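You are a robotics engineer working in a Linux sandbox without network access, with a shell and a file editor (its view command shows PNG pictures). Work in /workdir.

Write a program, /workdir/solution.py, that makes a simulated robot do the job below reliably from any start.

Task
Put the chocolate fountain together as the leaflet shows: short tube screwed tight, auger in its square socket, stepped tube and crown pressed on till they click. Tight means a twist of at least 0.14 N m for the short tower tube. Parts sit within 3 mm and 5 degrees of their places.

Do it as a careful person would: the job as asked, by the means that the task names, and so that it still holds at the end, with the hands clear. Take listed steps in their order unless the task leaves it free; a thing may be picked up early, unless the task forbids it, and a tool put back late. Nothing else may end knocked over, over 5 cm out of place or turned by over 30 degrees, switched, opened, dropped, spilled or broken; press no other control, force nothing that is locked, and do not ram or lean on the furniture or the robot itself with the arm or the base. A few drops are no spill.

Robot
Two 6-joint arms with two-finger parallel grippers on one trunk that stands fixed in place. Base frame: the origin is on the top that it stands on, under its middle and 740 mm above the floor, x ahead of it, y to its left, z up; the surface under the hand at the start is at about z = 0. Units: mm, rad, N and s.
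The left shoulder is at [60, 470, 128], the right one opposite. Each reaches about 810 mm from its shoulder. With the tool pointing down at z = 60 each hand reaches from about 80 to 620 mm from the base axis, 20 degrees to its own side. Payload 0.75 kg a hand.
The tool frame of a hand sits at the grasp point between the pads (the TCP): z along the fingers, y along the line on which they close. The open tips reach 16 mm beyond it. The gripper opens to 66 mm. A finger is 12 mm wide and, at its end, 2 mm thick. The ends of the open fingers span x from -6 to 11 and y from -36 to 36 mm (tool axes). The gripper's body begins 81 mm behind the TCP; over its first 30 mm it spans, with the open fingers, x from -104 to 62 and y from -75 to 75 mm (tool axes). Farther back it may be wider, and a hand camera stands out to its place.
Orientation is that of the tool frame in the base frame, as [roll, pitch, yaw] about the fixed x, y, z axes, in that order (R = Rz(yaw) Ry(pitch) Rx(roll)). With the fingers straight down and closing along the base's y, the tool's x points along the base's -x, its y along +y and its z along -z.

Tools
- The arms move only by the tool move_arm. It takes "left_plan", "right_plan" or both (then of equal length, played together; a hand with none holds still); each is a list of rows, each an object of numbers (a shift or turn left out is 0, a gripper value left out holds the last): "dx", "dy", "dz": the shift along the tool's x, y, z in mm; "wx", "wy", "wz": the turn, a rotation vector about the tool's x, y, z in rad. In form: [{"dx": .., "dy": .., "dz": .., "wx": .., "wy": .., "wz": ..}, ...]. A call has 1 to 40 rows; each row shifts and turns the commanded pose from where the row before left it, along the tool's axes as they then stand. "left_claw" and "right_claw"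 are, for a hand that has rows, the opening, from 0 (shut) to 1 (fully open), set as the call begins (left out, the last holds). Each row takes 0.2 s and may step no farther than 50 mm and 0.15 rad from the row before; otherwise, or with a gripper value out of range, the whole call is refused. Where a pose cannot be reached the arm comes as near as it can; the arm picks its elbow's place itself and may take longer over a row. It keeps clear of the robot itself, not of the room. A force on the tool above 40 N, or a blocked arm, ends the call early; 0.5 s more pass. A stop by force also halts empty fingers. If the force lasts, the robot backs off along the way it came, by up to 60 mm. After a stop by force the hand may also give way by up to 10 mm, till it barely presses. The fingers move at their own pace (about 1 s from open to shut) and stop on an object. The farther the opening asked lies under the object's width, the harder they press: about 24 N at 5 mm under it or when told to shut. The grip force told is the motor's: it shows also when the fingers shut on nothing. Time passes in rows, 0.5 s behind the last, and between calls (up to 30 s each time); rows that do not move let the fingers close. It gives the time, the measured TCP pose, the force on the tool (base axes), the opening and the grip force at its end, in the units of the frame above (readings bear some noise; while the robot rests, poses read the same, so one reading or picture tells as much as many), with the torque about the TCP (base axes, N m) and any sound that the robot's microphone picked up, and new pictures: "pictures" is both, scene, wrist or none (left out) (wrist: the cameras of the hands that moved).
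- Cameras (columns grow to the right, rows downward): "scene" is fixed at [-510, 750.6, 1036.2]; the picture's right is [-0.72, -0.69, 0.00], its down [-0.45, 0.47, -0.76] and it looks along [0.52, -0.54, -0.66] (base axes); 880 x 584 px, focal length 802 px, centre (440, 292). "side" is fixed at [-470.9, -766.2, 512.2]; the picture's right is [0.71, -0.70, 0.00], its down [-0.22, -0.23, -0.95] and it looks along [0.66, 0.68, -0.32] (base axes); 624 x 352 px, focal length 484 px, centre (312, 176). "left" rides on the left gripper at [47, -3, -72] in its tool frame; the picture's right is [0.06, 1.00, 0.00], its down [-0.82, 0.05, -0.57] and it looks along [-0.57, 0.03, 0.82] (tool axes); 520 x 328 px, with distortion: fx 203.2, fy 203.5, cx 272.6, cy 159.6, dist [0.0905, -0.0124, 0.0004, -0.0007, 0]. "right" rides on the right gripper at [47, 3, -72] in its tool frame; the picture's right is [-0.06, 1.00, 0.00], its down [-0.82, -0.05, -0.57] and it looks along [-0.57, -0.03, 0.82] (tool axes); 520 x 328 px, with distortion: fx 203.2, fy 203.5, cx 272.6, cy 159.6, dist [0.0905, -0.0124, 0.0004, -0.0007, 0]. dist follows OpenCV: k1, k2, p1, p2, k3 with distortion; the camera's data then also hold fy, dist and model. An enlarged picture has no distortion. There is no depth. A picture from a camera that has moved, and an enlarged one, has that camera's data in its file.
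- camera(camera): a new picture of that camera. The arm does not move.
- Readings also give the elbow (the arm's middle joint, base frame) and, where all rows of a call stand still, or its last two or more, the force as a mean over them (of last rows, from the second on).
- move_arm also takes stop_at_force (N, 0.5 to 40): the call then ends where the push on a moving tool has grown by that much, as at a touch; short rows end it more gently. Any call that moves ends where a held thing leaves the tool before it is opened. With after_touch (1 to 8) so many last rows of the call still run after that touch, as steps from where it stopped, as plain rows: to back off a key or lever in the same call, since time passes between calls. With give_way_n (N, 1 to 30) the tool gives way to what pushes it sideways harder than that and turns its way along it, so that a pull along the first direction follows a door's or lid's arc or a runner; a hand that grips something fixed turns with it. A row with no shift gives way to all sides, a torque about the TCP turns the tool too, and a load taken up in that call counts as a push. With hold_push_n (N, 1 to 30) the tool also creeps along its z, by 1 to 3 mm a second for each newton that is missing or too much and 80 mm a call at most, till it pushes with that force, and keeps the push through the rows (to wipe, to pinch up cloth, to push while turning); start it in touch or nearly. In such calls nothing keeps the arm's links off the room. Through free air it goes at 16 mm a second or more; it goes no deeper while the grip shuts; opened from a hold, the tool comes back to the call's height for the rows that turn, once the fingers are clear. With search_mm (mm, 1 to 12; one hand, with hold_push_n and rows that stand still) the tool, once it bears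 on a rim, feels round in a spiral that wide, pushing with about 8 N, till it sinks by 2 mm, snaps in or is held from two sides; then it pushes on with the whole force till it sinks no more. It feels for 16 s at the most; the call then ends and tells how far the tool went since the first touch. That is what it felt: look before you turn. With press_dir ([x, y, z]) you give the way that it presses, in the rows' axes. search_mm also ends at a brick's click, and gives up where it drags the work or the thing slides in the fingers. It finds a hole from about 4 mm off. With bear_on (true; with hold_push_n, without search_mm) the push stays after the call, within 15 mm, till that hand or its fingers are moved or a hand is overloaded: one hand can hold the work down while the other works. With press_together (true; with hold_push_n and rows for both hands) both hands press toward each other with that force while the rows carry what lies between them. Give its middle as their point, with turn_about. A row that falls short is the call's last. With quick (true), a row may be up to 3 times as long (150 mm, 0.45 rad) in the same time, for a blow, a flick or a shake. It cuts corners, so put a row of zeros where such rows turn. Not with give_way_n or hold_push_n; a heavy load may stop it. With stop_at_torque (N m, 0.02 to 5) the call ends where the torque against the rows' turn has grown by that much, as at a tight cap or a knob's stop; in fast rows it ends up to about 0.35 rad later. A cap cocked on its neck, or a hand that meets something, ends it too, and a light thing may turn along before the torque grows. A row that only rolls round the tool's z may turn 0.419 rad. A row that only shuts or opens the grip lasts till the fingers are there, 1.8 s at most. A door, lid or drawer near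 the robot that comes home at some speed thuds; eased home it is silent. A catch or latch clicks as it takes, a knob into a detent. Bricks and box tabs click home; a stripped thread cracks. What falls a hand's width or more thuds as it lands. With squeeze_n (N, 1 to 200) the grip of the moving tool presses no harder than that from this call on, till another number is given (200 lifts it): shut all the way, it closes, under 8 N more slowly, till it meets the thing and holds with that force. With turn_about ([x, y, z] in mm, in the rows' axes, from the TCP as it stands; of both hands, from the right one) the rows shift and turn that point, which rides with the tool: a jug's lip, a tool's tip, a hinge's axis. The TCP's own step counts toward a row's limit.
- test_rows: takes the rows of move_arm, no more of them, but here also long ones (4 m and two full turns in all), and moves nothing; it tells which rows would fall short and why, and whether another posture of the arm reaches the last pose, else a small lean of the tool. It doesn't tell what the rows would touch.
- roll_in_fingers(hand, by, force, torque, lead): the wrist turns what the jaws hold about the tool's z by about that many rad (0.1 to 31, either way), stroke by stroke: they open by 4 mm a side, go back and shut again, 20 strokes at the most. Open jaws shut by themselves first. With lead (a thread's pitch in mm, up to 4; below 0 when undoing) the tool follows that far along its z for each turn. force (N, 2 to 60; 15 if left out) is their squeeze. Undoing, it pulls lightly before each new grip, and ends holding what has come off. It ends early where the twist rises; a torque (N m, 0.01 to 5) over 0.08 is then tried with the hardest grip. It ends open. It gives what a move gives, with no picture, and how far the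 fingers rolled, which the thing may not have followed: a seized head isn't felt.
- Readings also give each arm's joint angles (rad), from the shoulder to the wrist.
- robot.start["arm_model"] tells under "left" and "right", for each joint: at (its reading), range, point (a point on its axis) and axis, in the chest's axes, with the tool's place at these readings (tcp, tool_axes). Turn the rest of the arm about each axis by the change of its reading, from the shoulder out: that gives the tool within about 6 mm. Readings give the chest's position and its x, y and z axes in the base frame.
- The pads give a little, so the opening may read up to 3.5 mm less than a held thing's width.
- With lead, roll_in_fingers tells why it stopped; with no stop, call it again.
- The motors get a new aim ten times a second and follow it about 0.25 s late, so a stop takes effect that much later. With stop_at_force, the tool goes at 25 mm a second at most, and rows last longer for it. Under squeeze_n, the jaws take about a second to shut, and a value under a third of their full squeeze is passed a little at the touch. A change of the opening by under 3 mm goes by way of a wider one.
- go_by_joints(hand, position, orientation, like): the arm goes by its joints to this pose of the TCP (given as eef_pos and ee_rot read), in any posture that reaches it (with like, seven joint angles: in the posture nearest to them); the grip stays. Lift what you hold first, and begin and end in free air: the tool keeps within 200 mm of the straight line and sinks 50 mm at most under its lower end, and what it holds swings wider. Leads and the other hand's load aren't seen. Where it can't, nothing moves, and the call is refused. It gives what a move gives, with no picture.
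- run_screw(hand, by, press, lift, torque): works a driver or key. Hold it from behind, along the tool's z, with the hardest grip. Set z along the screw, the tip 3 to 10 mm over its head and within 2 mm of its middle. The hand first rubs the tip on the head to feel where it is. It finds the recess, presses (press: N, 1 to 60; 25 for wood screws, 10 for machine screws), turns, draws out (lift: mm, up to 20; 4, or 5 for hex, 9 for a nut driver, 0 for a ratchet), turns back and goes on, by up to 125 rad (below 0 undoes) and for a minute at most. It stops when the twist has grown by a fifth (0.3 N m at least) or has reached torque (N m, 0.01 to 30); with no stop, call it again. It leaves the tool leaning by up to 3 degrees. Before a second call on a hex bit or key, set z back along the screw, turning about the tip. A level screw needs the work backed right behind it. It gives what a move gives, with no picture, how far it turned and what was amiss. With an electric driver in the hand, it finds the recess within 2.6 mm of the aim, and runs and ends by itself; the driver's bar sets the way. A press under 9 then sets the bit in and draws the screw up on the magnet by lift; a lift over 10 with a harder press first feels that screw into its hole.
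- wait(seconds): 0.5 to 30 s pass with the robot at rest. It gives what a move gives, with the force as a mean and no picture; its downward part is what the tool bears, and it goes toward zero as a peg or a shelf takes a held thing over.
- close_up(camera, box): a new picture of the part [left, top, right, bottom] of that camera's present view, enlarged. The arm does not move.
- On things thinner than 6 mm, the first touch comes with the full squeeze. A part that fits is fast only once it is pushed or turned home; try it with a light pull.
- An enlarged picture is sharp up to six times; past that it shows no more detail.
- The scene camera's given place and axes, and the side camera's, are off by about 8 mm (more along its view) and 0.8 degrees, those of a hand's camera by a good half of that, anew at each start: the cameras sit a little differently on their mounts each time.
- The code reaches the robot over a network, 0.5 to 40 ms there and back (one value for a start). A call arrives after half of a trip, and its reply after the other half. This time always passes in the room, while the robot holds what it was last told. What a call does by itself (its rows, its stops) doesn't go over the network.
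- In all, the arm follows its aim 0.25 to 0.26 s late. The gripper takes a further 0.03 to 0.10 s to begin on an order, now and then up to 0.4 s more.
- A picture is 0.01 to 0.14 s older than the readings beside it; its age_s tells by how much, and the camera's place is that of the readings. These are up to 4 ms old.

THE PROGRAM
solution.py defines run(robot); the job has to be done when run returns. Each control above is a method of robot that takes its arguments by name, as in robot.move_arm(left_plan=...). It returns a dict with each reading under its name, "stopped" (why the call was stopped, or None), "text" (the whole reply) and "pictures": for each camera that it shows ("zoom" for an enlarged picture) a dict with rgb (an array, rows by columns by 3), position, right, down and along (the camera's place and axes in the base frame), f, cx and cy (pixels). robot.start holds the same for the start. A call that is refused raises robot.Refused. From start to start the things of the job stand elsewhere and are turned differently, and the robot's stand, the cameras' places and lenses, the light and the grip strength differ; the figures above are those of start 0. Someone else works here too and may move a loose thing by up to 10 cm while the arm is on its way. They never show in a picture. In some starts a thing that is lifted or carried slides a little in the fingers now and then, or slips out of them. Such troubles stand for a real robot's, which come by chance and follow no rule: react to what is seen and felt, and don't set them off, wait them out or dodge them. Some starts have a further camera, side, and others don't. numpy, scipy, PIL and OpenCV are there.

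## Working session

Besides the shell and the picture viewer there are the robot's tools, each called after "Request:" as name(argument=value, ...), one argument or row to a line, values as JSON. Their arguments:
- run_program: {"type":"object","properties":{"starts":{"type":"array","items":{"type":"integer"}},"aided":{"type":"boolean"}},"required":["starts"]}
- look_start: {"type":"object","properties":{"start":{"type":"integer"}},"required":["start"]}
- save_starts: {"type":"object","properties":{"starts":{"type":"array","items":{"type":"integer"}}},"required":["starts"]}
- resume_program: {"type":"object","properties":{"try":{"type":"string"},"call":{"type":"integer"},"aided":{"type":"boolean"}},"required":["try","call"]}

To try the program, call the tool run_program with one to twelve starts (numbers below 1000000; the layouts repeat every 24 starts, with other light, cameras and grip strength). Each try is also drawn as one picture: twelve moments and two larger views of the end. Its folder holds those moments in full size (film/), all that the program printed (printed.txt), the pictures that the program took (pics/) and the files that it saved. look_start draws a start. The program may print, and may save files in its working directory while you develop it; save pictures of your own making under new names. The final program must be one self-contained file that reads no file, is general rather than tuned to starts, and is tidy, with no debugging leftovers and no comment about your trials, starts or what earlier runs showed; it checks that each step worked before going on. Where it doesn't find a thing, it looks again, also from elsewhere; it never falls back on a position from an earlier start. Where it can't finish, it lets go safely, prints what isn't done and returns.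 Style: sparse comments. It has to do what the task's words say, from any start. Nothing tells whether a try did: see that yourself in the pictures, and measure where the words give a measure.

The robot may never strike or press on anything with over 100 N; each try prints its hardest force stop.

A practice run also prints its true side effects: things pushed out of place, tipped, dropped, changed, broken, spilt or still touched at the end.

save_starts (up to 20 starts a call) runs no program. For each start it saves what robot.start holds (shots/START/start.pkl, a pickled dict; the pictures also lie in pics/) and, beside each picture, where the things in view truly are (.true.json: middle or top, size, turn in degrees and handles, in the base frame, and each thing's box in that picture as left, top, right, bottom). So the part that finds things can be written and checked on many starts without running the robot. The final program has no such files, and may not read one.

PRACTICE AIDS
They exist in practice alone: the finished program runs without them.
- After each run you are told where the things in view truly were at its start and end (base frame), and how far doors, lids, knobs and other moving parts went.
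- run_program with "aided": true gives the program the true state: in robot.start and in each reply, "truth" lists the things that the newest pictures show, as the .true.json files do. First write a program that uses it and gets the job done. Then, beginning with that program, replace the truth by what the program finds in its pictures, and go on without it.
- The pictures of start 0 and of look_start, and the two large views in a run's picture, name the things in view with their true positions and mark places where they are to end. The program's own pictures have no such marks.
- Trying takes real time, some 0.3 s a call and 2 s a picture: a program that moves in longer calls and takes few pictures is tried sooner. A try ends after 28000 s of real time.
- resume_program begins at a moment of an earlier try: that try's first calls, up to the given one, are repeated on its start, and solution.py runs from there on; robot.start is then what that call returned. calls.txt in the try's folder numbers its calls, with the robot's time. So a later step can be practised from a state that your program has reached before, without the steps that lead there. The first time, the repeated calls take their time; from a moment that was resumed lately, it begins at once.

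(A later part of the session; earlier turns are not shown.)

```bash
cd /workdir; grep -v "^  m[0-9]* .* [0-9][0-9] -> " runs/009_start0/log.txt | sed -n '/look.*base/,$p' | awk '!/^  m/ || /right/' | cut -c1-210 | tail -95; ls runs/009_start0/snaps
```

```text
  look 7 scene base d=1508 q=0.76 n=531 moved [-0.58 -0.2   5.7 ] 0.3deg chi 0
  look 9 left base d=475 q=0.69 n=348 moved [19.79  0.38  7.76] 1.0deg chi 0 | true [300.0, 0.0, 52.0] tilt 0 off [ 2.6 -0.1 -0. ]
  look 12 left base d=393 q=0.73 n=464 moved [10.31 -9.34  1.64] 2.7deg chi 0 | true [300.0, 0.0, 52.0] tilt 0 off [-3.4 -3.5 -0. ]
  look 15 left base d=475 q=0.62 n=594 moved [ 0.27 -1.61 -0.37] 0.6deg chi 0 | true [300.0, 0.0, 52.0] tilt 0 off [-2.9 -2.2 -0. ]
  look 18 left base d=465 q=0.65 n=550 moved [-0.09  0.94 -0.22] 0.1deg chi 0 | true [300.0, 0.0, 52.0] tilt 0 off [-3.1 -2.  -0. ]
  look 21 left base d=418 q=0.71 n=567 moved [0.88 0.16 0.24] 0.3deg chi 1 | true [300.0, 0.0, 52.0] tilt 0 off [-3. -2. -0.]
  look 24 left base d=459 q=0.71 n=600 moved [-0.99  1.67  1.09] 0.3deg chi 1 | true [300.0, 0.0, 52.0] tilt 0 off [-2.3 -1.9  0. ]
  look 27 left base d=372 q=0.71 n=536 moved [ 0.35 -0.04 -0.16] 0.1deg chi 0 | true [300.0, 0.0, 52.0] tilt 0 off [-2.3 -1.9  0. ]
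  look 29 left base d=372 q=0.55 n=134 moved [-0.02  0.28 -0.42] 0.1deg of [0.55, 0.55, 0.2, 0.55] chi 1 | true [300.0, 0.0, 52.0] tilt 0 off [-2.3 -1.9  0. ]
  look 42 right base d=474 q=0.73 n=356 moved [ 1.92 21.07  1.13] 2.3deg chi 0 | true [300.0, 0.0, 52.0] tilt 0 off [-4.1 -1.9  0. ]
  look 45 right base d=475 q=0.77 n=498 moved [-3.63 -6.34 -4.29] 0.5deg chi 0 | true [300.0, 0.0, 52.0] tilt 0 off [-4.7 -1.3  0. ]
  look 48 right base d=463 q=0.67 n=552 moved [-1.06 -2.69 -1.46] 0.3deg chi 0 | true [300.0, 0.0, 52.0] tilt 0 off [-4.  -0.8  0. ]
  look 51 right base d=418 q=0.74 n=565 moved [0.63 0.37 0.66] 0.2deg chi 0 | true [300.0, 0.0, 52.0] tilt 0 off [-4.1 -1.   0. ]
  look 54 right base d=461 q=0.66 n=596 moved [0.08 1.72 0.77] 0.2deg chi 0 | true [300.0, 0.0, 52.0] tilt 0 off [-4.4 -1.   0. ]
  look 57 right base d=370 q=0.73 n=557 moved [ 0.22  0.16 -0.23] 0.1deg chi 1 | true [300.0, 0.0, 52.0] tilt 0 off [-4.4 -0.8  0. ]
  look 59 right base d=370 q=0.60 n=134 moved [-0.03  0.28 -0.45] 0.1deg of [0.6, 0.26, 0.23, 0.25] chi 1 | true [300.0, 0.0, 52.0] tilt 0 off [-3.1 -0.7  0. ]
  m60 t=92 right 7 -> [  64.2 -169.6  335. ] err [-1.  -0.3  1.5] rot 0.7 F [ 0.7 10.3  6.5] w 66.0 
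  m64 t=98 right 6 -> [ 166.2 -392.4  334.7] err [-3.  -1.5  1.2] rot 1.4 F [2.2 1.  5.6] w 66.0 
  m66 t=100 right 9 -> [  64.4 -537.6  335.9] err [ 1.4 -0.   2.4] rot 1.0 F [2.6 0.2 3.8] w 66.0 
  look 70 left large tier d=370 q=0.59 n=402 moved [-1.44  1.65  1.06] 0.2deg chi 0 | true [355.0, 213.0, 21.0] tilt 0 off [-2.3  0.9  0. ]
  m72 t=128 right 8 -> [ 196.5 -295.1  268.1] err [ 0.5  0.3 -1.8] rot 0.5 F [1.2 1.  4.9] w 66.0 
  look 73 right middle tier d=369 q=0.65 n=421 moved [3.09 1.29 0.89] 0.1deg chi 0 | true [275.0, -200.0, 19.0] tilt 0 off [-3.4 -0.4  0. ]
  m74 t=130 right 7 -> [ 304.3 -446.8  267.8] err [-0.5 -0.8 -2. ] rot 0.5 F [-5.9  1.1 -6.8] w 66.0 
  look 75 right small tier d=370 q=0.64 n=416 moved [0.31 1.25 0.97] 0.1deg chi 0 | true [431.0, -436.0, 17.0] tilt 0 off [-5.1 -1.2  0. ]
  m76 t=133 right 9 -> [  89.9 -377.8  279.7] err [ 0.6 -1.3  3. ] rot 1.8 F [3.3 0.7 5. ] w 66.0 
  look 77 right stand d=374 q=0.51 n=225 moved [-1.9  -0.6   1.08] 0.6deg chi 5 | true [132.0, -268.0, 11.0] tilt 0 off [-3.  -1.6 -0.6]
  look 78 right auger d=370 q=0.54 n=385 moved [-0.11  0.24 -0.03] 0.0deg of [0.4, 0.5, 0.54, 0.51] chi 0 | true [132.0, -268.0, 101.0] tilt 0 off [-2.9 -1.3 -0.5]
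  look 81 left crown d=373 q=0.61 n=446 moved [ 0.16 -0.08  1.13] 0.3deg chi 1 | true [95.0, 254.0, 16.0] tilt 0 off [-2.3  0.1 -0.1]
  m83 t=147 right 7 -> [ 341.2 -284.1  270.8] err [ 2.   1.4 -0.7] rot 0.3 F [1.4 0.2 5.1] w 66.0 
  look 84 right short tube d=369 q=0.65 n=695 moved [ 0.17  0.33 -0.08] 0.1deg chi 0 | true [445.0, -221.0, 38.0] tilt 0 off [-5.  -1.3 -0.5]
  m85 t=150 right 8 -> [  92.3 -176.8  273.3] err [-1.4 -0.8  0.2] rot 0.5 F [1.6 8.6 6. ] w 66.0 
  look 86 right stepped tube d=372 q=0.62 n=340 moved [2.77 1.46 0.83] 0.0deg chi 0 | true [112.0, -58.0, 56.0] tilt 0 off [-4.2  0.   0. ]
===== short tube right 0 [33.33 63.29]
    > 87 move_arm {'right_claw': 1.0}  w 66.0 66.0
  look 88 right short tube d=182 q=0.54 n=893 moved [-0.45  0.16  0.24] 0.1deg chi 0 | true [445.0, -221.0, 38.0] tilt 0 off [-4.7 -1.6 -0.5]
  m89 t=156 right 1 -> [ 439.7 -220.9  106. ] err [-0.6  1.7 -1. ] rot 0.2 F [10.6  6.5  1. ] w 66.0 
  m90 t=157 right 4 -> [ 439.6 -222.3   57.9] err [-0.8  0.2 -0.1] rot 0.1 F [0.4 1.8 3.9] w 66.0 
  m91 t=158 right 1 -> [ 439.9 -222.    52.2] err [-0.4  0.6  0.2] rot 0.3 F [0.7 1.  3.7] w 66.0 
  look 92 right short tube d=124 q=0.58 n=801 moved [ 0.18 -0.02 -0.02] 0.1deg chi 0 | true [445.0, -221.0, 38.0] tilt 0 off [-4.7 -1.5 -0.5]
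    > 93 move_arm {'right_claw': 0.0}  w 66.0 49.4
  m94 t=162 right 5 -> [ 438.2 -223.2  113.6] err [-2.4 -0.6 -4.9] rot 0.7 F [-1.  -1.  -7.5] w 49.4 
  look 95 right short tube* d=123 q=0.60 n=598 moved [-0.24  0.1   0.48] 0.1deg chi 0 | true [443.0, -222.0, 99.0] tilt 1 off [-4.9 -1.1  0.3]
  look 97 left base d=286 q=0.72 n=431 moved [ 0.44  0.52 -0.  ] 0.0deg chi 0 | true [300.0, 0.0, 52.0] tilt 0 off [-3.7 -0.7  0. ]
  m99 t=170 right 1 -> [299.7  -1.4 159.4] err [ 3.4 -0.7  3.6] rot 0.5 F [ 5.9 12.1  3.6] w 49.2 
  look 100 right short tube* d=124 q=0.58 n=592 moved [-0.   -0.93  1.36] 0.0deg chi 0 | true [304.0, 0.0, 143.0] tilt 0 off [-4.3 -1.2  0.5]
  look 101 left short tube* d=236 q=0.61 n=217 moved [0.47 0.09 0.08] 0.2deg chi 0 | true [304.0, 0.0, 143.0] tilt 0 off [-4.  -1.2  0.6]
  look 102 left base d=285 q=0.70 n=354 moved [ 0.14  0.44 -0.06] 0.1deg chi 6 | true [300.0, 0.0, 52.0] tilt 0 off [-3.7 -0.7  0. ]
  look 103 right base d=227 q=0.75 n=149 moved [ 0.07  0.28 -0.12] 0.0deg chi 0 | true [300.0, 0.0, 52.0] tilt 0 off [-3.7 -0.7  0. ]
  m104 t=174 right 1 -> [296.8  -0.7 146. ] err [ 0.6  0.1 -5.1] rot 0.4 F [10.4 19.8  2.9] w 49.2 
  m105 t=175 right 3 -> [297.1  -0.4 142.2] err [0.5 0.2 3. ] rot 0.2 F [ 5.  12.   1.6] w 49.2 
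  look 106 right short tube* d=125 q=0.58 n=602 moved [ 0.08 -0.01 -0.01] 0.1deg chi 0 | true [301.0, 0.0, 126.0] tilt 0 off [-3.9 -0.4  0.6]
gate Gate(part='base', high=94, low=0, tight=True) 0 [ 0.41 -0.29 -1.14] -> [ 0.76  0.09 -4.97]
  look 107 right short tube* d=125 q=0.58 n=602 moved [0. 0. 0.] 0.0deg chi 0 | true [301.0, 0.0, 126.0] tilt 0 off [-3.9 -0.4  0.6]
  look 108 left short tube* d=240 q=0.56 n=386 moved [-0.38 -0.16  0.37] 0.2deg chi 3 | true [301.0, 0.0, 126.0] tilt 0 off [-4.3 -0.5  0.5]
STATE lowered [ 0.58 -0.08 88.97] [-0.3  -0.01  0.  ] tool [296.87  -0.42 142.3 ] [ 5.  12.   1.6] in hand [-0.03  0.25 53.31]
  m110 t=178 right 2 -> [296.9  -0.3 141.3] err [0.  0.1 4. ] rot 0.0 F [2.4 4.3 3.6] w 49.2 
  look 111 right short tube* d=125 q=0.60 n=604 moved [-0.03 -0.05 -0.09] 0.3deg chi 0 | true [301.0, 1.0, 126.0] tilt 1 off [-4.2 -1.3 -0.5]
  look 112 left short tube* d=240 q=0.55 n=392 moved [-0.01 -0.13  0.06] 0.2deg chi 1 | true [301.0, 1.0, 126.0] tilt 1 off [-4.3 -1.3 -0.6]
STATE pushed [ 0.58 -0.06 87.9 ] [-0.47  0.09  0.  ] tool [296.82  -0.32 141.27] [2.4 4.3 3.6] in hand [ 0.05  0.24 53.35]
    > 114 roll_in_fingers {'hand': 'right', 'by': 30, 'force': 20, 'torque': 0.2, 'lead': 3.2} stopped: the force on the tool changed by as much as was asked; the commanded pose is now the measured one | finger
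[295.02  -0.92 174.62] [ 1.12  0.69  0.71 -0.02  1.74  3.05]
    > 115 move_arm {'right_claw': 1.0}  w 66.0 66.0
Traceback (most recent call last):
  File "solution.py", line 1421, in run
    for step in STEPS: job.mount(step)
                       ~~~~~~~~~^^^^^^
  File "solution.py", line 1315, in mount
    self.release(step, arm)
    ~~~~~~~~~~~~^^^^^^^^^^^
  File "solution.py", line 1297, in release
    self.shift(arm, UP * (self.top() + 30 - arm.pose()[0][2]))
    ~~~~~~~~~~^^^^^^^^^^^^^^^^^^^^^^^^^^^^^^^^^^^^^^^^^^^^^^^^
  File "solution.py", line 1245, in shift
    return arm.slide(p + by, R, mm, **options)
           ~~~~~~~~~^^^^^^^^^^^^^^^^^^^^^^^^^^
  File "solution.py", line 699, in slide
    raise Trouble(f'the {self.hand} arm does not reach {p.round()}')
<run_path>.Trouble: the right arm does not reach [295.  -1. 183.]

left dq [-0.16 -0.08 -0.17  1.43  0.5  -4.28] dp [-0.4   1.55  0.25] cam [ 50.2   -0.99 -74.82] [ 0.49 -0.12  0.1 ]
right dq [-0.54  0.12 -0.2   1.32  2.11  0.44] dp [ 1.61 -1.98 -0.62] cam [ 44.42  -0.09 -63.97] [ 0.14 -0.05  0.05]
cpu 41.827785062 unknowns 288
109_thread.png
```

```bash
cd /workdir/dev; wc -l *.py; cat build.sh; cat a_geom.py b_vision.py c_shapes.py
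```

```text
   74 a_geom.py
  144 b_vision.py
  194 c_shapes.py
  176 d_model.py
   79 dbg.py
  120 e_arm.py
  155 f_cell.py
   23 fake.py
  118 g_find.py
  125 h_scout.py
  209 i_task.py
   14 mont.py
   39 tool.py
   29 x7.py
 1499 total
#!/bin/bash
cd /workdir/dev; cat a_geom.py b_vision.py c_shapes.py d_model.py e_arm.py f_cell.py g_find.py h_scout.py i_task.py "$@" > ../solution.py; python3 -c "import sys; sys.path.insert(0,'/workdir'); sys.dont_write_bytecode=True; import solution"
"""Assembles the chocolate fountain with two arms.

Every part is recognised and measured by fitting its ring edges to the pictures. All those measurements go into
one least-squares model of the parts, the cameras and the arms' joint errors, which the motions are aimed by.
"""
from collections import namedtuple
from itertools import chain, combinations, islice

import cv2
import numpy as np
from scipy.linalg import cho_factor, cho_solve
from scipy.ndimage import maximum_filter
from scipy.sparse.csgraph import connected_components
from scipy.spatial import ConvexHull
from scipy.spatial.transform import Rotation

UP = np.array([0., 0., 1.])
EYE = np.eye(3)
DOWN = np.diag([-1., 1., -1.])
DEG = np.pi / 180
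HANDS = ('left', 'right')
RNG = np.random.default_rng(0)


class Trouble(Exception):
    """A step did not work."""


class Moved(Trouble):
    """A part is not where it was."""


def turn(v):
    return cv2.Rodrigues(np.asarray(v, float))[0]


def rotvec(R):
    return Rotation.from_matrix(R).as_rotvec()


def norm(v):
    return np.linalg.norm(v, axis=-1)


def unit(v):
    return v / (norm(v)[..., None] + 1e-12)


def skew(v):
    return np.array([[0, -v[2], v[1]], [v[2], 0, -v[0]], [-v[1], v[0], 0.]])


def swing(a, b):
    """The shortest turn that takes direction a to direction b."""
    c = np.cross(a, b)
    return unit(c) * np.arctan2(norm(c), a @ b)


def heading(az):
    return np.array([np.cos(az), np.sin(az), 0.])


def attitude(az, pitch, roll=0.):
    """Tool axes, leaning by pitch from straight down toward the heading az."""
    return turn(UP * az) @ turn([0, -pitch, 0]) @ DOWN @ turn(UP * roll)


def wrap(a, period=2 * np.pi):
    return (a + period / 2) % period - period / 2


def spread(mm, rad):
    return np.diag([mm ** 2] * 3 + [rad ** 2] * 3)


# ---------------------------------------------------------------- pictures and edge fitting

class Picture:
    def __init__(self, data):
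        self.rgb = data['rgb']
        self.f = np.array([data['f'], data.get('fy', data['f'])])
        self.c = np.array([data['cx'], data['cy']]) - 0.5
        self.dist = None if data.get('dist') is None else list(data['dist'])
        self.h, self.w = self.rgb.shape[:2]
        self.smooth = cv2.GaussianBlur(self.rgb.astype(np.float32), (0, 0), 0.6)

    def pixel(self, P):
        z = np.maximum(P[..., 2], 1.)
        x, y = P[..., 0] / z, P[..., 1] / z
        if self.dist is not None:
            k1, k2, p1, p2, k3 = self.dist
            r2 = np.minimum(x * x + y * y, 4)
            k = 1 + r2 * (k1 + r2 * (k2 + r2 * k3))
            x, y = x * k + 2 * p1 * x * y + p2 * (r2 + 2 * x * x), y * k + p1 * (r2 + 2 * y * y) + 2 * p2 * x * y
        return np.stack([x, y], -1) * self.f + self.c

    def rays(self, uv):
        K = np.array([[self.f[0], 0, self.c[0]], [0, self.f[1], self.c[1]], [0, 0, 1]])
        xy = cv2.undistortPoints(uv[:, None], K, np.array(self.dist or [0] * 5, float))[:, 0]
        return unit(np.c_[xy, np.ones(len(xy))])

    def shows(self, uv):
        return (uv[..., 0] > 3) & (uv[..., 0] < self.w - 4) & (uv[..., 1] > 3) & (uv[..., 1] < self.h - 4)

    def crossings(self, uv, n, reach, most):
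        """Offsets and strengths of the edges that cross the normals n at uv."""
        off = np.arange(-reach - 1, reach + 1.01, 0.5)
        along, line = np.stack([-n[:, 1], n[:, 0]], 1), 0
        for a in (-1.5, 0, 1.5):
            at = ((uv + a * along)[:, None] + n[:, None] * off[None, :, None]).astype(np.float32)
            line = line + cv2.remap(self.smooth, at[..., 0], at[..., 1], cv2.INTER_CUBIC,
                                    borderMode=cv2.BORDER_REPLICATE) / 3
        g = np.sqrt(((line[:, 2:] - line[:, :-2]) ** 2).mean(2))
        lo, m, hi = g[:, :-2], g[:, 1:-1], g[:, 2:]
        w = np.where((m > lo) & (m >= hi), m * m / (m * m + 16) * (0.6 + 0.4 * m / (m + 20)), 0)
        off = off[2:-2] + 0.5 * np.clip(0.5 * (lo - hi) / np.minimum(lo - 2 * m + hi, -1e-6), -.5, .5)
        best = np.argsort(-w, 1)[:, :most]
        return np.take_along_axis(off, best, 1), np.take_along_axis(w, best, 1)


def edge_field(rgb, blur):
    """Edge direction as a doubled angle, with a strength that saturates."""
    im = cv2.GaussianBlur(rgb.astype(np.float32), (0, 0), blur)
    gx, gy = cv2.Sobel(im, -1, 1, 0) / 8, cv2.Sobel(im, -1, 0, 1) / 8
    xx, yy, xy = (gx * gx).sum(2), (gy * gy).sum(2), (gx * gy).sum(2)
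    m = np.sqrt(xx + yy)
    w = 1 / (m + 12 / blur) / (m + 1e-3)
    return (xx - yy) * w, 2 * xy * w


def trace(pic, shape, t, R, screens, gap):
    """The shape's visible edges at the pose (t, R) in camera axes: pixels, normals and the normals' Jacobian."""
    depth = max((t + R[:, 2] * shape.height / 2)[2], 50.)
    P, T = shape.edges(-R.T @ t, gap * depth / pic.f[0])
    Q = P @ R.T
    seen = pic.shows(pic.pixel(Q + t)) & ((Q + t)[:, 2] > 10)
    for other, t2, R2 in screens:
        if seen.any():
            seen[seen] = ~other.hides((Q[seen] + t - t2) @ R2, -R2.T @ t2)
    Q, T = Q[seen], T[seen] @ R.T
    uv = pic.pixel(Q + t)
    D = np.stack([(pic.pixel(Q + t + 0.01 * e) - uv) / 0.01 for e in EYE], 2)
    d = unit((D * T[:, None]).sum(2))
    n = np.stack([d[:, 1], -d[:, 0]], 1)
    G = (D * n[..., None]).sum(1)
    return uv, n, np.c_[G, np.cross(Q, G)]


def best_shifts(pic, uv, n, reach):
    corner = np.floor(uv.min(0)).astype(int)
    at, score = np.round(uv - corner).astype(int), 0
    for field, value in zip(edge_field(pic.rgb, 2.), (n[:, 0] ** 2 - n[:, 1] ** 2, 2 * n[:, 0] * n[:, 1])):
        stencil = np.zeros(at.max(0)[::-1] + 1, np.float32)
        np.add.at(stencil, (at[:, 1], at[:, 0]), value / len(uv))
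        window = np.pad(field, reach + 1)[corner[1] + 1:, corner[0] + 1:]
        window = window[:stencil.shape[0] + 2 * reach, :stencil.shape[1] + 2 * reach]
        score = score + cv2.matchTemplate(window, stencil, cv2.TM_CCORR)
    i, j = np.nonzero((score == maximum_filter(score, 9)) & (score >= score.max() - 0.3 * abs(score.max())))
    return [np.array([j[k], i[k]]) - reach for k in np.argsort(-score[i, j])[:3]]


def anneal(J, off, w, starts, stiffness, mean, widths):
    """From many starts at once, the pose step that lays the most model edges on picture edges."""
    X, J, off, w = (a.astype(np.float32) for a in (starts, J, off, w))
    JJ = (J[:, :, None] * J[:, None]).reshape(len(J), -1)
    for k, width in enumerate(widths):
        e = off - (X @ J.T)[..., None]
        p = w * np.exp(-0.5 * (e / width) ** 2)
        pull, hold = (p * p * e).sum(2) / ((p * p).sum(2) + 1e-12), 0.5 * p.max(2)
        score = hold.sum(1) - 0.5 * (((X - mean) @ stiffness) * (X - mean)).sum(1)
        H = (hold @ JJ).reshape(-1, 6, 6) / width ** 2 + stiffness
        g = (hold * pull) @ J / width ** 2 + (mean - X) @ stiffness
        X = (X + np.linalg.solve(H, g[..., None])[..., 0]).astype(np.float32)
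        if k % 4 == 3 and len(X) > 8:
            keep = np.argsort(-score)[:len(X) // 2]
            X, score = X[keep], score[keep]
    return X[score.argmax()].astype(float), score.max()


class Fit:
    def __init__(self, t, R, score, uv, J, support):
        self.t, self.R, self.score, self.uv, self.support = t, R, score, uv, support
        self.quality = support.mean()
        self.info = J.T @ (J * support[:, None])


def fit_shape(pic, shape, t0, R0, cov, screens=()):
    """The pose in camera axes at which the shape best matches the picture, near (t0, R0) with covariance cov."""
    uv, n, J = trace(pic, shape, t0, R0, screens, 4)
    if len(uv) < 20:
        return None
    stiffness, guesses, best = np.linalg.inv(cov), [(np.zeros(6), cov)], None
    doubt = np.sqrt(((J @ cov) * J).sum(1).max())
    if doubt > 3:
        slide = np.linalg.pinv(n, rcond=1e-2) @ J
        gain = cov @ slide.T @ np.linalg.inv(slide @ cov @ slide.T + 2 * np.eye(2))
        guesses = [(gain @ d, cov - gain @ slide @ cov) for d in best_shifts(pic, uv, n, int(min(3 * doubt, 150)))]
    rounds = ((7, 96, np.repeat([2.5, 1.6, 1.1, .8], 4)), (5, 48, np.repeat([1.2, .9, .7], 4)),
              (4, 1, np.repeat([.7, .6], 3)))
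    for x, C in guesses:
        for k, (gap, tries, widths) in enumerate(rounds):
            uv, n, J = trace(pic, shape, t0 + x[:3], turn(x[3:]) @ R0, screens, gap)
            if len(uv) < 12:
                break
            reach = (int(np.clip(2.5 * np.sqrt(abs((J @ C) * J).sum(1).max()), 5, 20)), 7, 3)[k]
            off, w = pic.crossings(uv, n, reach, gap)
            if k:
                C = np.linalg.inv(stiffness + J.T @ J / len(J) / 2)
            starts = RNG.multivariate_normal(np.zeros(6), C, tries, method='eigh', check_valid='ignore')
            starts[0] = 0
            step, score = anneal(J, off, w, starts, stiffness, -x, widths)
            x = x + step
        else:
            if best is None or score > best.score:
                support = (w * np.exp(-0.5 * ((off - (J @ step)[:, None]) / 0.6) ** 2)).max(1)
                best = Fit(t0 + x[:3], turn(x[3:]) @ R0, score, uv + n * (J @ step)[:, None], J, support)
    return best


# ---------------------------------------------------------------- shapes

def ring(r, z, gap, phase=0.):
    n = int(np.clip(2 * np.pi * r / gap, 16, 200))
    a = (np.arange(n) + phase) * 2 * np.pi / n
    return np.stack([r * np.cos(a), r * np.sin(a), z + 0 * a], 1), np.stack([-np.sin(a), np.cos(a), 0 * a], 1)


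def line(a, b, gap):
    n = int(np.clip(norm(b - a) / gap, 1, 150))
    return a + np.outer((np.arange(n) + 0.5) / n, b - a), np.tile(unit(b - a), (n, 1))


def box(xs, ys, zs):
    return np.array([(x, y, z) for z in zs for x in xs for y in ys], float)


class Shape:
    round = True

    def edges(self, eye, gap):
        """The edge points that can be seen from eye, and their tangents."""
        P, T = (np.vstack(a) for a in zip((np.zeros((0, 3)),) * 2, *self.curves(eye, gap)))
        seen = ~self.hides(P, eye)
        return P[seen], T[seen]


class Turned(Shape):
    """A solid of revolution: its section as (radius, height), the corners that show as rings, and the faces
    that show as outlines."""

    def __init__(self, section, rings=(), sides=()):
        self.section, self.rings, self.sides = np.array(section, float), rings, sides
        self.radius, self.height = self.section.max(0)
        self.skin = np.vstack([ring(r, z, 12)[0] for r, z in self.section if r > 0])

    def curves(self, eye, gap):
        for i in self.rings:
            yield ring(*self.section[i], gap, 0.37 * i)
        for i in self.sides:
            a, b = self.section[i], self.section[i + 1]
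            dr, dz = unit(b - a)
            c = (dz * a[0] + dr * (eye[2] - a[1])) / (dz * max(np.hypot(*eye[:2]), 1e-6))
            for sign in (-1, 1) if abs(c) < 0.97 else ():
                out = heading(np.arctan2(eye[1], eye[0]) + sign * np.arccos(c))
                yield line((a[0] + 0.02) * out + a[1] * UP, (b[0] + 0.02) * out + b[1] * UP, gap)

    def hides(self, P, eye):
        a, b = self.section, np.roll(self.section, -1, 0)
        far = norm(eye - P)[:, None]
        D = (eye - P) / far
        dr, dz = (b - a).T
        flat = abs(dz) < 1e-3
        dz = np.where(flat, 1e-3, dz)
        r0, r1 = a[:, 0] + dr / dz * (P[:, 2:] - a[:, 1]), dr / dz * D[:, 2:]
        A = (D[:, :2] ** 2).sum(1)[:, None] - r1 ** 2
        B = (P[:, :2] * D[:, :2]).sum(1)[:, None] - r0 * r1
        disc = B * B - A * ((P[:, :2] ** 2).sum(1)[:, None] - r0 ** 2)
        t = (a[:, 1] - P[:, 2:]) / np.where(abs(D[:, 2:]) < 1e-9, 1e-9, D[:, 2:])
        r = np.hypot(P[:, :1] + t * D[:, :1], P[:, 1:2] + t * D[:, 1:2])
        hit = flat & (t > 0.7) & (t < far) & ((r - a[:, 0]) * (r - b[:, 0]) < 0)
        for sign in (-1, 1):
            t = (sign * np.sqrt(np.maximum(disc, 0)) - B) / np.where(abs(A) < 1e-9, 1e-9, A)
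            u = (P[:, 2:] + t * D[:, 2:] - a[:, 1]) / dz
            hit |= ~flat & (disc > 0) & (t > 0.7) & (t < far) & (u >= 0) & (u <= 1)
        return hit.any(1)

    def distance(self, P):
        """How far the points are outside the shape; below zero inside it."""
        a, d = self.section, np.roll(self.section, -1, 0) - self.section
        e = np.stack([np.hypot(P[:, 0], P[:, 1]), P[:, 2]], 1)[:, None] - a
        gap = norm(e - d * np.clip((e * d).sum(2) / (d * d).sum(1), 0, 1)[..., None]).min(1)
        u = e[..., 1] / np.where(d[:, 1], d[:, 1], 1e-9)
        return np.where(((u >= 0) & (u < 1) & (u * d[:, 0] > e[..., 0])).sum(1) % 2, -gap, gap)


def rod(radius, low, high, rings=(), sides=()):
    return Turned([(0, low), (radius, low), (radius, high), (0, high)], rings, sides)


class Block(Shape):
    """The convex hull of some corners."""
    round = False

    def __init__(self, corners):
        hull = ConvexHull(corners)
        self.planes = np.unique(hull.equations.round(6), axis=0)
        self.radius, self.height = np.hypot(*corners[:, :2].T).max(), corners[:, 2].max()
        on = abs(corners @ self.planes[:, :3].T + self.planes[:, 3]) < 1e-3
        self.lines = [(corners[i], corners[j]) for i in hull.vertices for j in hull.vertices
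                      if i < j and (on[i] & on[j]).sum() > 1]
        self.skin = np.vstack([corners] + [line(a, b, 12)[0] for a, b in self.lines])

    def curves(self, eye, gap):
        return [line(a, b, gap) for a, b in self.lines]

    def hides(self, P, eye):
        far = norm(eye - P)[:, None]
        rate = (eye - P) / far @ self.planes[:, :3].T
        t = -(P @ self.planes[:, :3].T + self.planes[:, 3] + 0.01) / np.where(abs(rate) < 1e-9, 1e-9, rate)
        return np.where(rate < 0, t, 0.7).max(1, initial=0.7) < np.where(rate < 0, far, np.minimum(t, far)).min(1)

    def distance(self, P):
        return (P @ self.planes[:, :3].T + self.planes[:, 3]).max(1)


class Group(Shape):
    """Shapes that share one frame."""

    def __init__(self, *members):
        self.members, self.round = members, all(m.round for m in members)
        self.radius, self.height = max(m.radius for m in members), max(m.height for m in members)
        self.skin = np.vstack([m.skin for m in members])

    def curves(self, eye, gap):
        return [c for m in self.members for c in m.curves(eye, gap)]

    def hides(self, P, eye):
        return np.any([m.hides(P, eye) for m in self.members], 0)

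    def distance(self, P):
        return np.min([m.distance(P) for m in self.members], 0)


class Flights(Turned):
    """The auger's screw: seven turns, of which the ends run out into the shaft."""
    round = False

    def __init__(self):
        super().__init__([(0, 22), (13, 22), (13, 163), (0, 163)])

    def curves(self, eye, gap):
        a = np.arange(2.5, 14 * np.pi - 2.5, gap / 13)
        for face in (-1, 1):
            yield (np.stack([13 * np.cos(a), 13 * np.sin(a), 22.5 + face + a * 10 / np.pi], 1),
                   unit(np.stack([-13 * np.sin(a), 13 * np.cos(a), 10 / np.pi + 0 * a], 1)))

    def hides(self, P, eye):
        D = unit(eye - P)
        A, B = (D[:, :2] ** 2).sum(1) + 1e-9, (P[:, :2] * D[:, :2]).sum(1)
        half = np.sqrt(np.maximum(B * B - A * ((P[:, :2] ** 2).sum(1) - 169), 0))
        near, far = np.maximum((-B - half) / A, 0), np.clip((-B + half) / A, 0, norm(eye - P))
        Q = P[:, None] + np.linspace(near, far, 7).T[..., None] * D[:, None]
        lap = np.floor((Q[..., 2] - 22.5) / 20 - np.unwrap(np.arctan2(Q[..., 1], Q[..., 0])) / 2 / np.pi)
        return ((lap[:, 1:] != lap[:, :-1]) & (Q[:, 1:, 2] > 24) & (Q[:, 1:, 2] < 161)).any(1) & (far > near)


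class Socket(Turned):
    """The boss of the base, with the square mouth in its top."""
    round = False

    def __init__(self):
        super().__init__([(0, 78), (19.5, 78), (19.5, 91.7), (17.9, 94), (0, 94)], rings=(3,))

    def curves(self, eye, gap):
        c = box((-5.4, 5.4), (-5.4, 5.4), (94,))[[0, 1, 3, 2, 0]]
        return [*super().curves(eye, 2 * gap), *(line(a, b, gap / 2) for a, b in zip(c, c[1:]))]


def tier(rim, collar, neck):
    dome = [(collar + (rim - collar) * u, neck * (1 - u * u)) for u in (1, .75, .4, 0)]
    return Turned(dome + [(collar, neck + 14), (collar - 3, neck + 14), (collar - 3, neck - 1.2)]
                  + [(r - 1.5, max(z - 1.2, 0)) for r, z in dome[2::-1]], rings=(0, 3, 4, 5, 6))


SHAPES = {
    'base': Turned([(0, 0), (70, 5), (70, 72), (90, 80), (104, 104), (97.9, 104), (86, 82.7), (75, 78), (19.5, 78),
                    (19.5, 91.7), (17.9, 94), (0, 94)], rings=(4, 5, 6)),
    'large tier': tier(72, 26, 28),
    'middle tier': tier(58, 23.5, 24),
    'small tier': tier(45, 21, 20),
    'crown': Turned([(21, 0), (21, 16), (27, 22), (27, 32), (25, 32), (25, 22.7), (14.4, 15), (18, 14), (18, 0)],
                    rings=(0, 3, 4, 5, 6)),
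    'short tube': Turned([(25, 0), (25, 55), (22.5, 55), (22.5, 74), (21.5, 75), (19.65, 75), (18.7, 74),
                          (18.7, 62.5), (15.3, 62.5), (15.3, 0)], rings=range(1, 9)),
    'stepped tube': Turned([(18, 0), (18, 12), (22.5, 12), (22.5, 36), (20, 36), (20, 74), (17.5, 74), (17.5, 111),
                            (16.7, 112), (15.2, 112), (15.2, 0)], rings=(2, 3, 4, 5, 6, 8, 9)),
    'stand': Block(box((-40, 40), (-40, 40), (0, 21))),
    'auger': Group(Turned([(0, 16), (5.75, 16), (5.75, 189.5), (4.6, 191), (0, 191)], rings=(3,), sides=(1,)),
                   Flights(), Block(box((-5, 5), (-5, 5), (0, 16)))),
}

SOCKET = Socket()

# The robot's own bulk; the gripper and its shut fingers are in tool axes.
GRIPPER = Group(Block(box((-25, 25), (-60, 60), (-81, -112))), Block(box((-25, 25), (-35, 35), (-112, -200))),
                Block(box((25, 62), (-22, 22), (-76, -100))), Block(box((-104, -25), (-24, 24), (-81, -140))))
FINGERS = [Block(np.r_[box((-2.5, 8), (0, 2.5 * s), (16.3,)), box((-25, 31), (0, 24 * s), (-52,)),
                       box((-18, 24), (0, 26 * s), (-81,))]) for s in (1, -1)]
UPPER_ARM, FOREARM = rod(30, 0, 306), rod(32, 0, 300)
ARM_FOOT = Turned([(0, 0), (115, 0), (115, 22), (75, 22), (75, 80), (50, 80), (50, 150), (0, 150)])
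MAST_FOOT, MAST = rod(47, 0, 85), rod(30, 40, 800)
```

```bash
cd /workdir/dev; cat d_model.py e_arm.py
```

```text
# ---------------------------------------------------------------- the arms' geometry and the model of the scene

class Chain:
    """An arm's kinematics in the base frame."""
    JOINTS = [0, 1, 3, 4, 5, 6]

    def __init__(self, start, hand):
        m = start['arm_model'][hand]
        axes, chest = np.array(start['chest axes']).T, np.array(start['chest position'])
        self.q0, self.limits = np.array(m['at'])[self.JOINTS], np.array(m['range'])[self.JOINTS]
        self.points = np.array(m['point'])[self.JOINTS] @ axes.T + chest
        self.axes = unit(np.array(m['axis'])[self.JOINTS] @ axes.T)
        self.p0 = axes @ m['tcp'] + chest
        self.R0 = Rotation.from_matrix(axes @ np.array(m['tool_axes']).T).as_matrix()
        self.shoulder = self.points[1]
        self.limits[[2, 4], 0] = 0.3, 0.15  # keeps the elbow and the wrist from going straight

    def forward(self, q):
        """Tool place and axes, the joints' places, and the Jacobian."""
        R, t, points, axes = EYE, np.zeros(3), np.zeros((6, 3)), np.zeros((6, 3))
        for i in range(6):
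            points[i], axes[i] = R @ self.points[i] + t, R @ self.axes[i]
            R = R @ turn(self.axes[i] * (q[i] - self.q0[i]))
            t = points[i] - R @ self.points[i]
        p = R @ self.p0 + t
        return p, R @ self.R0, points, np.vstack([np.cross(axes, p - points).T, axes.T])

    def inverse(self, p, R, q):
        scale = np.array([.005] * 3 + [1.] * 3)
        for _ in range(30):
            p1, R1, _, J = self.forward(q)
            e, J = np.r_[p - p1, cv2.Rodrigues(R @ R1.T)[0][:, 0]] * scale, J * scale[:, None]
            if abs(e).max() < 3e-5:
                return q
            step = np.linalg.solve(J.T @ J + 1e-4 * np.eye(6), J.T @ e)
            q = q + step * min(1, 0.5 / abs(step).max())
        return None

    def room(self, q):
        """How far the nearest joint is from its limit."""
        return min((q - self.limits[:, 0]).min(), (self.limits[:, 1] - q).min())

    def bearing(self, p):
        return np.arctan2(*(p - self.shoulder)[1::-1])

    def guess(self, p, R):
        """A posture with the elbow up and the wrist bent down, near the pose."""
        side, az = np.sign(self.axes[0, 2]), self.bearing(p - 200 * R[:, 2])
        across = np.cross(UP, heading(az))
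        return np.array([side * az, 0, 1.3, 0, 1.1, side * np.arctan2(R[:, 0] @ across, R[:, 1] @ across)])

    def angles(self, reply, hand):
        """The joint readings, with their rounding refined by the tool's position reading."""
        q = np.array(reply[hand + '_joint angles'])[self.JOINTS]
        p, _, _, J = self.forward(q)
        return q + J[:3].T @ np.linalg.solve(J[:3] @ J[:3].T + 300 ** 2 * EYE, reply[hand + '_eef_pos'] - p)


class Frame:
    """A pose, with its Jacobian (speed of the origin, turn rate) over the model's unknowns at index."""

    def __init__(self, p, R, index=(), J=np.zeros((6, 0))):
        self.p, self.R, self.index, self.J = p, R, np.array(index, int), J

    def at(self, height):
        return self.p + height * self.R[:, 2]

    def child(self, p, R, index, pivot):
        at = self.R @ p
        J = np.hstack([self.J, np.kron(np.eye(2), self.R)])
        J[:3, :-6] -= skew(at) @ self.J[3:]
        J[:3, -3:] = self.R @ skew(pivot * R[:, 2])
        return Frame(self.p + at, self.R @ R, np.r_[self.index, index], J)


class Stop:
    """An arm's reading at rest; its own unknowns take up the encoders' steps."""

    def __init__(self, hand, q, index=None):
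        self.hand, self.q, self.index = hand, q, index


class Body:
    """Something rigid on the table, or in the given hand. Its unknown turn is about the height pivot."""

    def __init__(self, shape, p, R, index, hand=None, pivot=0.):
        self.shape, self.p, self.R, self.index, self.hand, self.pivot = shape, p, R, index, hand, pivot


class Model:
    def __init__(self, start):
        self.x, self.sigma, self.sightings, self.factor = np.zeros(0), np.zeros(0), [], None
        self.chains = {h: Chain(start, h) for h in HANDS}
        self.errors = {h: self.unknowns([1 * DEG, .5 * DEG, .5 * DEG] + [3 * DEG] * 3 + [8, 8, 3]) for h in HANDS}
        self.cameras = {}
        for name, d in start['pictures'].items():
            p = np.array(d['position'], float)
            R = Rotation.from_matrix(np.array([d['right'], d['down'], d['along']]).T).as_matrix()
            if name in HANDS:
                tool = Rotation.from_euler('xyz', start[name + '_ee_rot']).as_matrix()
                self.cameras[name] = Body(None, tool.T @ (p - start[name + '_eef_pos']), tool.T @ R,
                                          self.unknowns([4, 4, 5] + [.5 * DEG] * 3), name)
            else:
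                self.cameras[name] = Body(None, p, R, self.unknowns([10] * 3 + [.8 * DEG] * 3))

    def unknowns(self, sigma):
        self.x, self.sigma, self.factor = np.r_[self.x, np.zeros(len(sigma))], np.r_[self.sigma, sigma], None
        return np.arange(len(self.x) - len(sigma), len(self.x))

    def body(self, shape, p, R, sigma, hand=None, pivot=0.):
        return Body(shape, np.array(p, float), R, self.unknowns(sigma), hand, pivot)

    def tool(self, stop):
        index = self.errors[stop.hand]
        q = stop.q + self.x[index[:6]] + (0 if stop.index is None else self.x[stop.index])
        p, R, _, J = self.chains[stop.hand].forward(q)
        frame = Frame(p + self.x[index[6:]], R, index, np.hstack([J, np.eye(6)[:, :3]]))
        if stop.index is not None:
            frame.index, frame.J = np.r_[index, stop.index], np.hstack([frame.J, J])
        return frame

    def local(self, body):
        R = turn(self.x[body.index[3:]]) @ body.R
        return body.p + self.x[body.index[:3]] + body.pivot * (body.R - R)[:, 2], R

    def frame(self, body, stops=None):
        parent = self.tool(stops[body.hand]) if body.hand else Frame(np.zeros(3), EYE)
        return parent.child(*self.local(body), body.index, body.pivot)

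    def relative(self, camera, body, stops):
        """The body as the camera has it."""
        c, b = self.frame(self.cameras[camera], stops), self.frame(body, stops)
        J = np.hstack([b.J, -c.J])
        J[:3, len(b.index):] += skew(b.p - c.p) @ c.J[3:]
        index, back = np.unique(np.r_[b.index, c.index], return_inverse=True)
        J = np.kron(np.eye(2), c.R.T) @ J @ np.eye(len(index))[back]
        return Frame(c.R.T @ (b.p - c.p), c.R.T @ b.R, index, J)

    def covariance(self, frame):
        if self.factor is None:
            self.solve(1)
        J = np.zeros((6, len(self.x)))
        J[:, frame.index] = frame.J * self.sigma[frame.index]
        return J @ cho_solve(self.factor, J.T, check_finite=False)

    def misfit(self, sighting):
        camera, body, stops, t, R, spins, weight = sighting
        f = self.relative(camera, body, stops)
        twist = swing(f.R[:, 2], R[:, 2]) if spins else cv2.Rodrigues(R @ f.R.T)[0][:, 0]
        return np.r_[t - f.p, twist], f

    def add(self, camera, body, stops, fit, spins):
        info = fit.info / (0.3 ** 2 + 0.002 * fit.support.sum())
        ray = np.r_[fit.t * 0.0012, 0, 0, 0]
        weight = info @ np.linalg.inv(np.eye(6) + (spread(0.08, 0.08 * DEG) + np.outer(ray, ray)) @ info)
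        self.sightings.append((camera, body, dict(stops), fit.t, fit.R, spins, (weight + weight.T) / 2))
        self.solve()

    def forget(self, body):
        self.sightings = [s for s in self.sightings if s[1] is not body]
        self.solve()

    def solve(self, rounds=3):
        for k in range(rounds):
            H, g = np.eye(len(self.x)), -self.x / self.sigma
            for s in self.sightings:
                e, f = self.misfit(s)
                fresh = k == 0 and rounds > 1 and s is self.sightings[-1]
                W = s[-1] / (1 if fresh else 1 + e @ s[-1] @ e / 20)
                J = f.J * self.sigma[f.index]
                H[np.ix_(f.index, f.index)] += J.T @ W @ J
                g[f.index] += J.T @ W @ e
            self.factor = cho_factor(H, check_finite=False)
            self.x = self.x + self.sigma * cho_solve(self.factor, g, check_finite=False)


# ---------------------------------------------------------------- moving an arm

def along(a, b):
    """A frame at a whose z points to b."""
    return a, turn(swing(UP, unit(b - a)))


class Arm:
    SLACK = np.array([3.8, 9, 6, 2.5, 1.5, 3]) / 1000
    SAG = np.array([0, -4, -3, 0, -4.5, 0]) / 1000

    def __init__(self, cell, hand):
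        self.cell, self.hand, self.model, self.chain = cell, hand, cell.model, cell.model.chains[hand]
        self.lag, self.stop, self.anchor, self.held = np.zeros(6), Stop(hand, None), None, None

    def read(self, reply):
        self.q = self.chain.angles(reply, self.hand)
        self.width, self.grip = reply[self.hand + '_grip_width'], reply[self.hand + '_grasp_force']
        self.force = np.array(reply[self.hand + '_ft_force'])
        near = self.anchor is not None and abs(self.q - self.anchor).max() < 0.35
        self.stop = Stop(self.hand, self.q, self.stop.index if near else None)

    def fix(self):
        """The present stop, with unknowns for what the arm's model misses round this posture."""
        if self.stop.index is None:
            self.stop.index, self.anchor = self.model.unknowns([.0006] * 3 + [.001] * 3), self.q
        return self.stop

    def errors(self):
        x = self.model.x[self.model.errors[self.hand]]
        return x[:6] + (0 if self.stop.index is None else self.model.x[self.stop.index]), x[6:]

    def pose(self, q=None):
        """Where the tool truly is at these readings, with the joints' places."""
        dq, dp = self.errors()
        p, R, points, _ = self.chain.forward((self.q if q is None else q) + dq)
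        return p + dp, R, points + dp

    def posture(self, p, R, near=None):
        """The readings at which the tool truly has this pose, or None."""
        dq, dp = self.errors()
        q = self.chain.inverse(p - dp, R, self.chain.guess(p, R) if near is None else near + dq)
        if q is None:
            return None
        if near is None:
            q = wrap(q if q[4] > 0 else q * [1, 1, 1, 1, -1, 1] + [0, 0, 0, np.pi, 0, np.pi])
        return q - dq if self.chain.room(q - dq) > 0.04 else None

    def solids(self, q=None, width=None):
        """The arm's bulk as (shape, place, axes), from the fingers inward."""
        p, R, points = self.pose(q)
        half = R[:, 1] * (self.width if width is None else width) / 2
        return [(FINGERS[0], p + half, R), (FINGERS[1], p - half, R), (GRIPPER, p, R),
                (FOREARM, *along(points[2], points[4])), (UPPER_ARM, *along(points[1], points[2]))]

    def sweep(self, a, b, mm=40., rad=0.13):
        """Postures that lead from a to b by the joints, a row apart."""
        J = [self.chain.forward(a + (b - a) * u)[3] @ (b - a) for u in (0, .5, 1)]
        n = int(np.ceil(max(max(norm(v[:3]) / mm, norm(v[3:]) / rad) for v in J) + 1e-6))
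        return [a + (b - a) * (i + 1) / n for i in range(n)]

    def straight(self, p, R, mm=15., q=None):
        """Postures that lead the tool straight to this pose."""
        path = [self.q if q is None else q]
        p0, R0, _ = self.pose(path[0])
        w = rotvec(R @ R0.T)
        n = int(np.ceil(max(norm(p - p0) / mm, norm(w) / 0.08, 1e-6)))
        for i in range(1, n + 1):
            path.append(self.posture(p0 + (p - p0) * i / n, turn(w * i / n) @ R0, path[-1]))
            if path[-1] is None or abs(path[-1] - path[-2]).max() > 0.5:
                return None
        return path[1:]

    def rows(self, path):
        """Rows along the path. Each joint is led by its friction's slack, on the side to which it moves."""
        rows, last = [], self.q
        p0, R0 = self.chain.forward(last + self.lag + self.SAG)[:2]
        for q in path:
            lag = self.SLACK * np.sign(q - last) * (abs(q - last) * len(path) > 8e-4)
            p, R = self.chain.forward(q + lag + self.SAG)[:2]
            d, w = R0.T @ (p - p0), rotvec(R0.T @ R)
            n = int(np.ceil(max(norm(d) / 49, norm(w) / 0.148, 1e-6)))
            for i in range(n):
                step = np.r_[turn(-w * i / n) @ d, w] / n
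                rows.append(dict(zip(('dx', 'dy', 'dz', 'wx', 'wy', 'wz'), step.tolist())))
            last, p0, R0 = q, p, R
        return rows, lag

    def drive(self, path, touch=False, **options):
        """Runs the path and returns the last reply. Unless it may touch, a shortfall counts as the servo's bias."""
        for i in range(0, len(path), 30):
            piece = path[i:i + 30]
            (rows, lag), far = self.rows(piece), abs(piece[-1] - self.q).max() > 0.15
            reply = self.call(rows + [{'dx': 0.}], **options)
            short = piece[-1] - self.q
            self.lag = lag + short * (1 if touch else 0.2 if far else 0.5)
            if reply['stopped']:
                self.lag = np.zeros(6)
                break
        return reply

    def call(self, rows, claw=None, **options):
        if claw is not None:
            options[self.hand + '_claw'] = float(np.clip(claw / 66, 0, 1))
        return self.cell.call('move_arm', **{self.hand + '_plan': rows}, **options)

    def slide(self, p, R, mm=15., **options):
        path = self.straight(p, R, mm)
        if path is None:
            raise Trouble(f'the {self.hand} arm does not reach {p.round()}')
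        return self.drive(path, **options)

    def settle(self, p, R, within=0.3, tries=4):
        for _ in range(tries):
            at, axes, _ = self.pose()
            if norm(at - p) < within and norm(rotvec(axes @ R.T)) < within * DEG:
                break
            self.slide(p, R)
```

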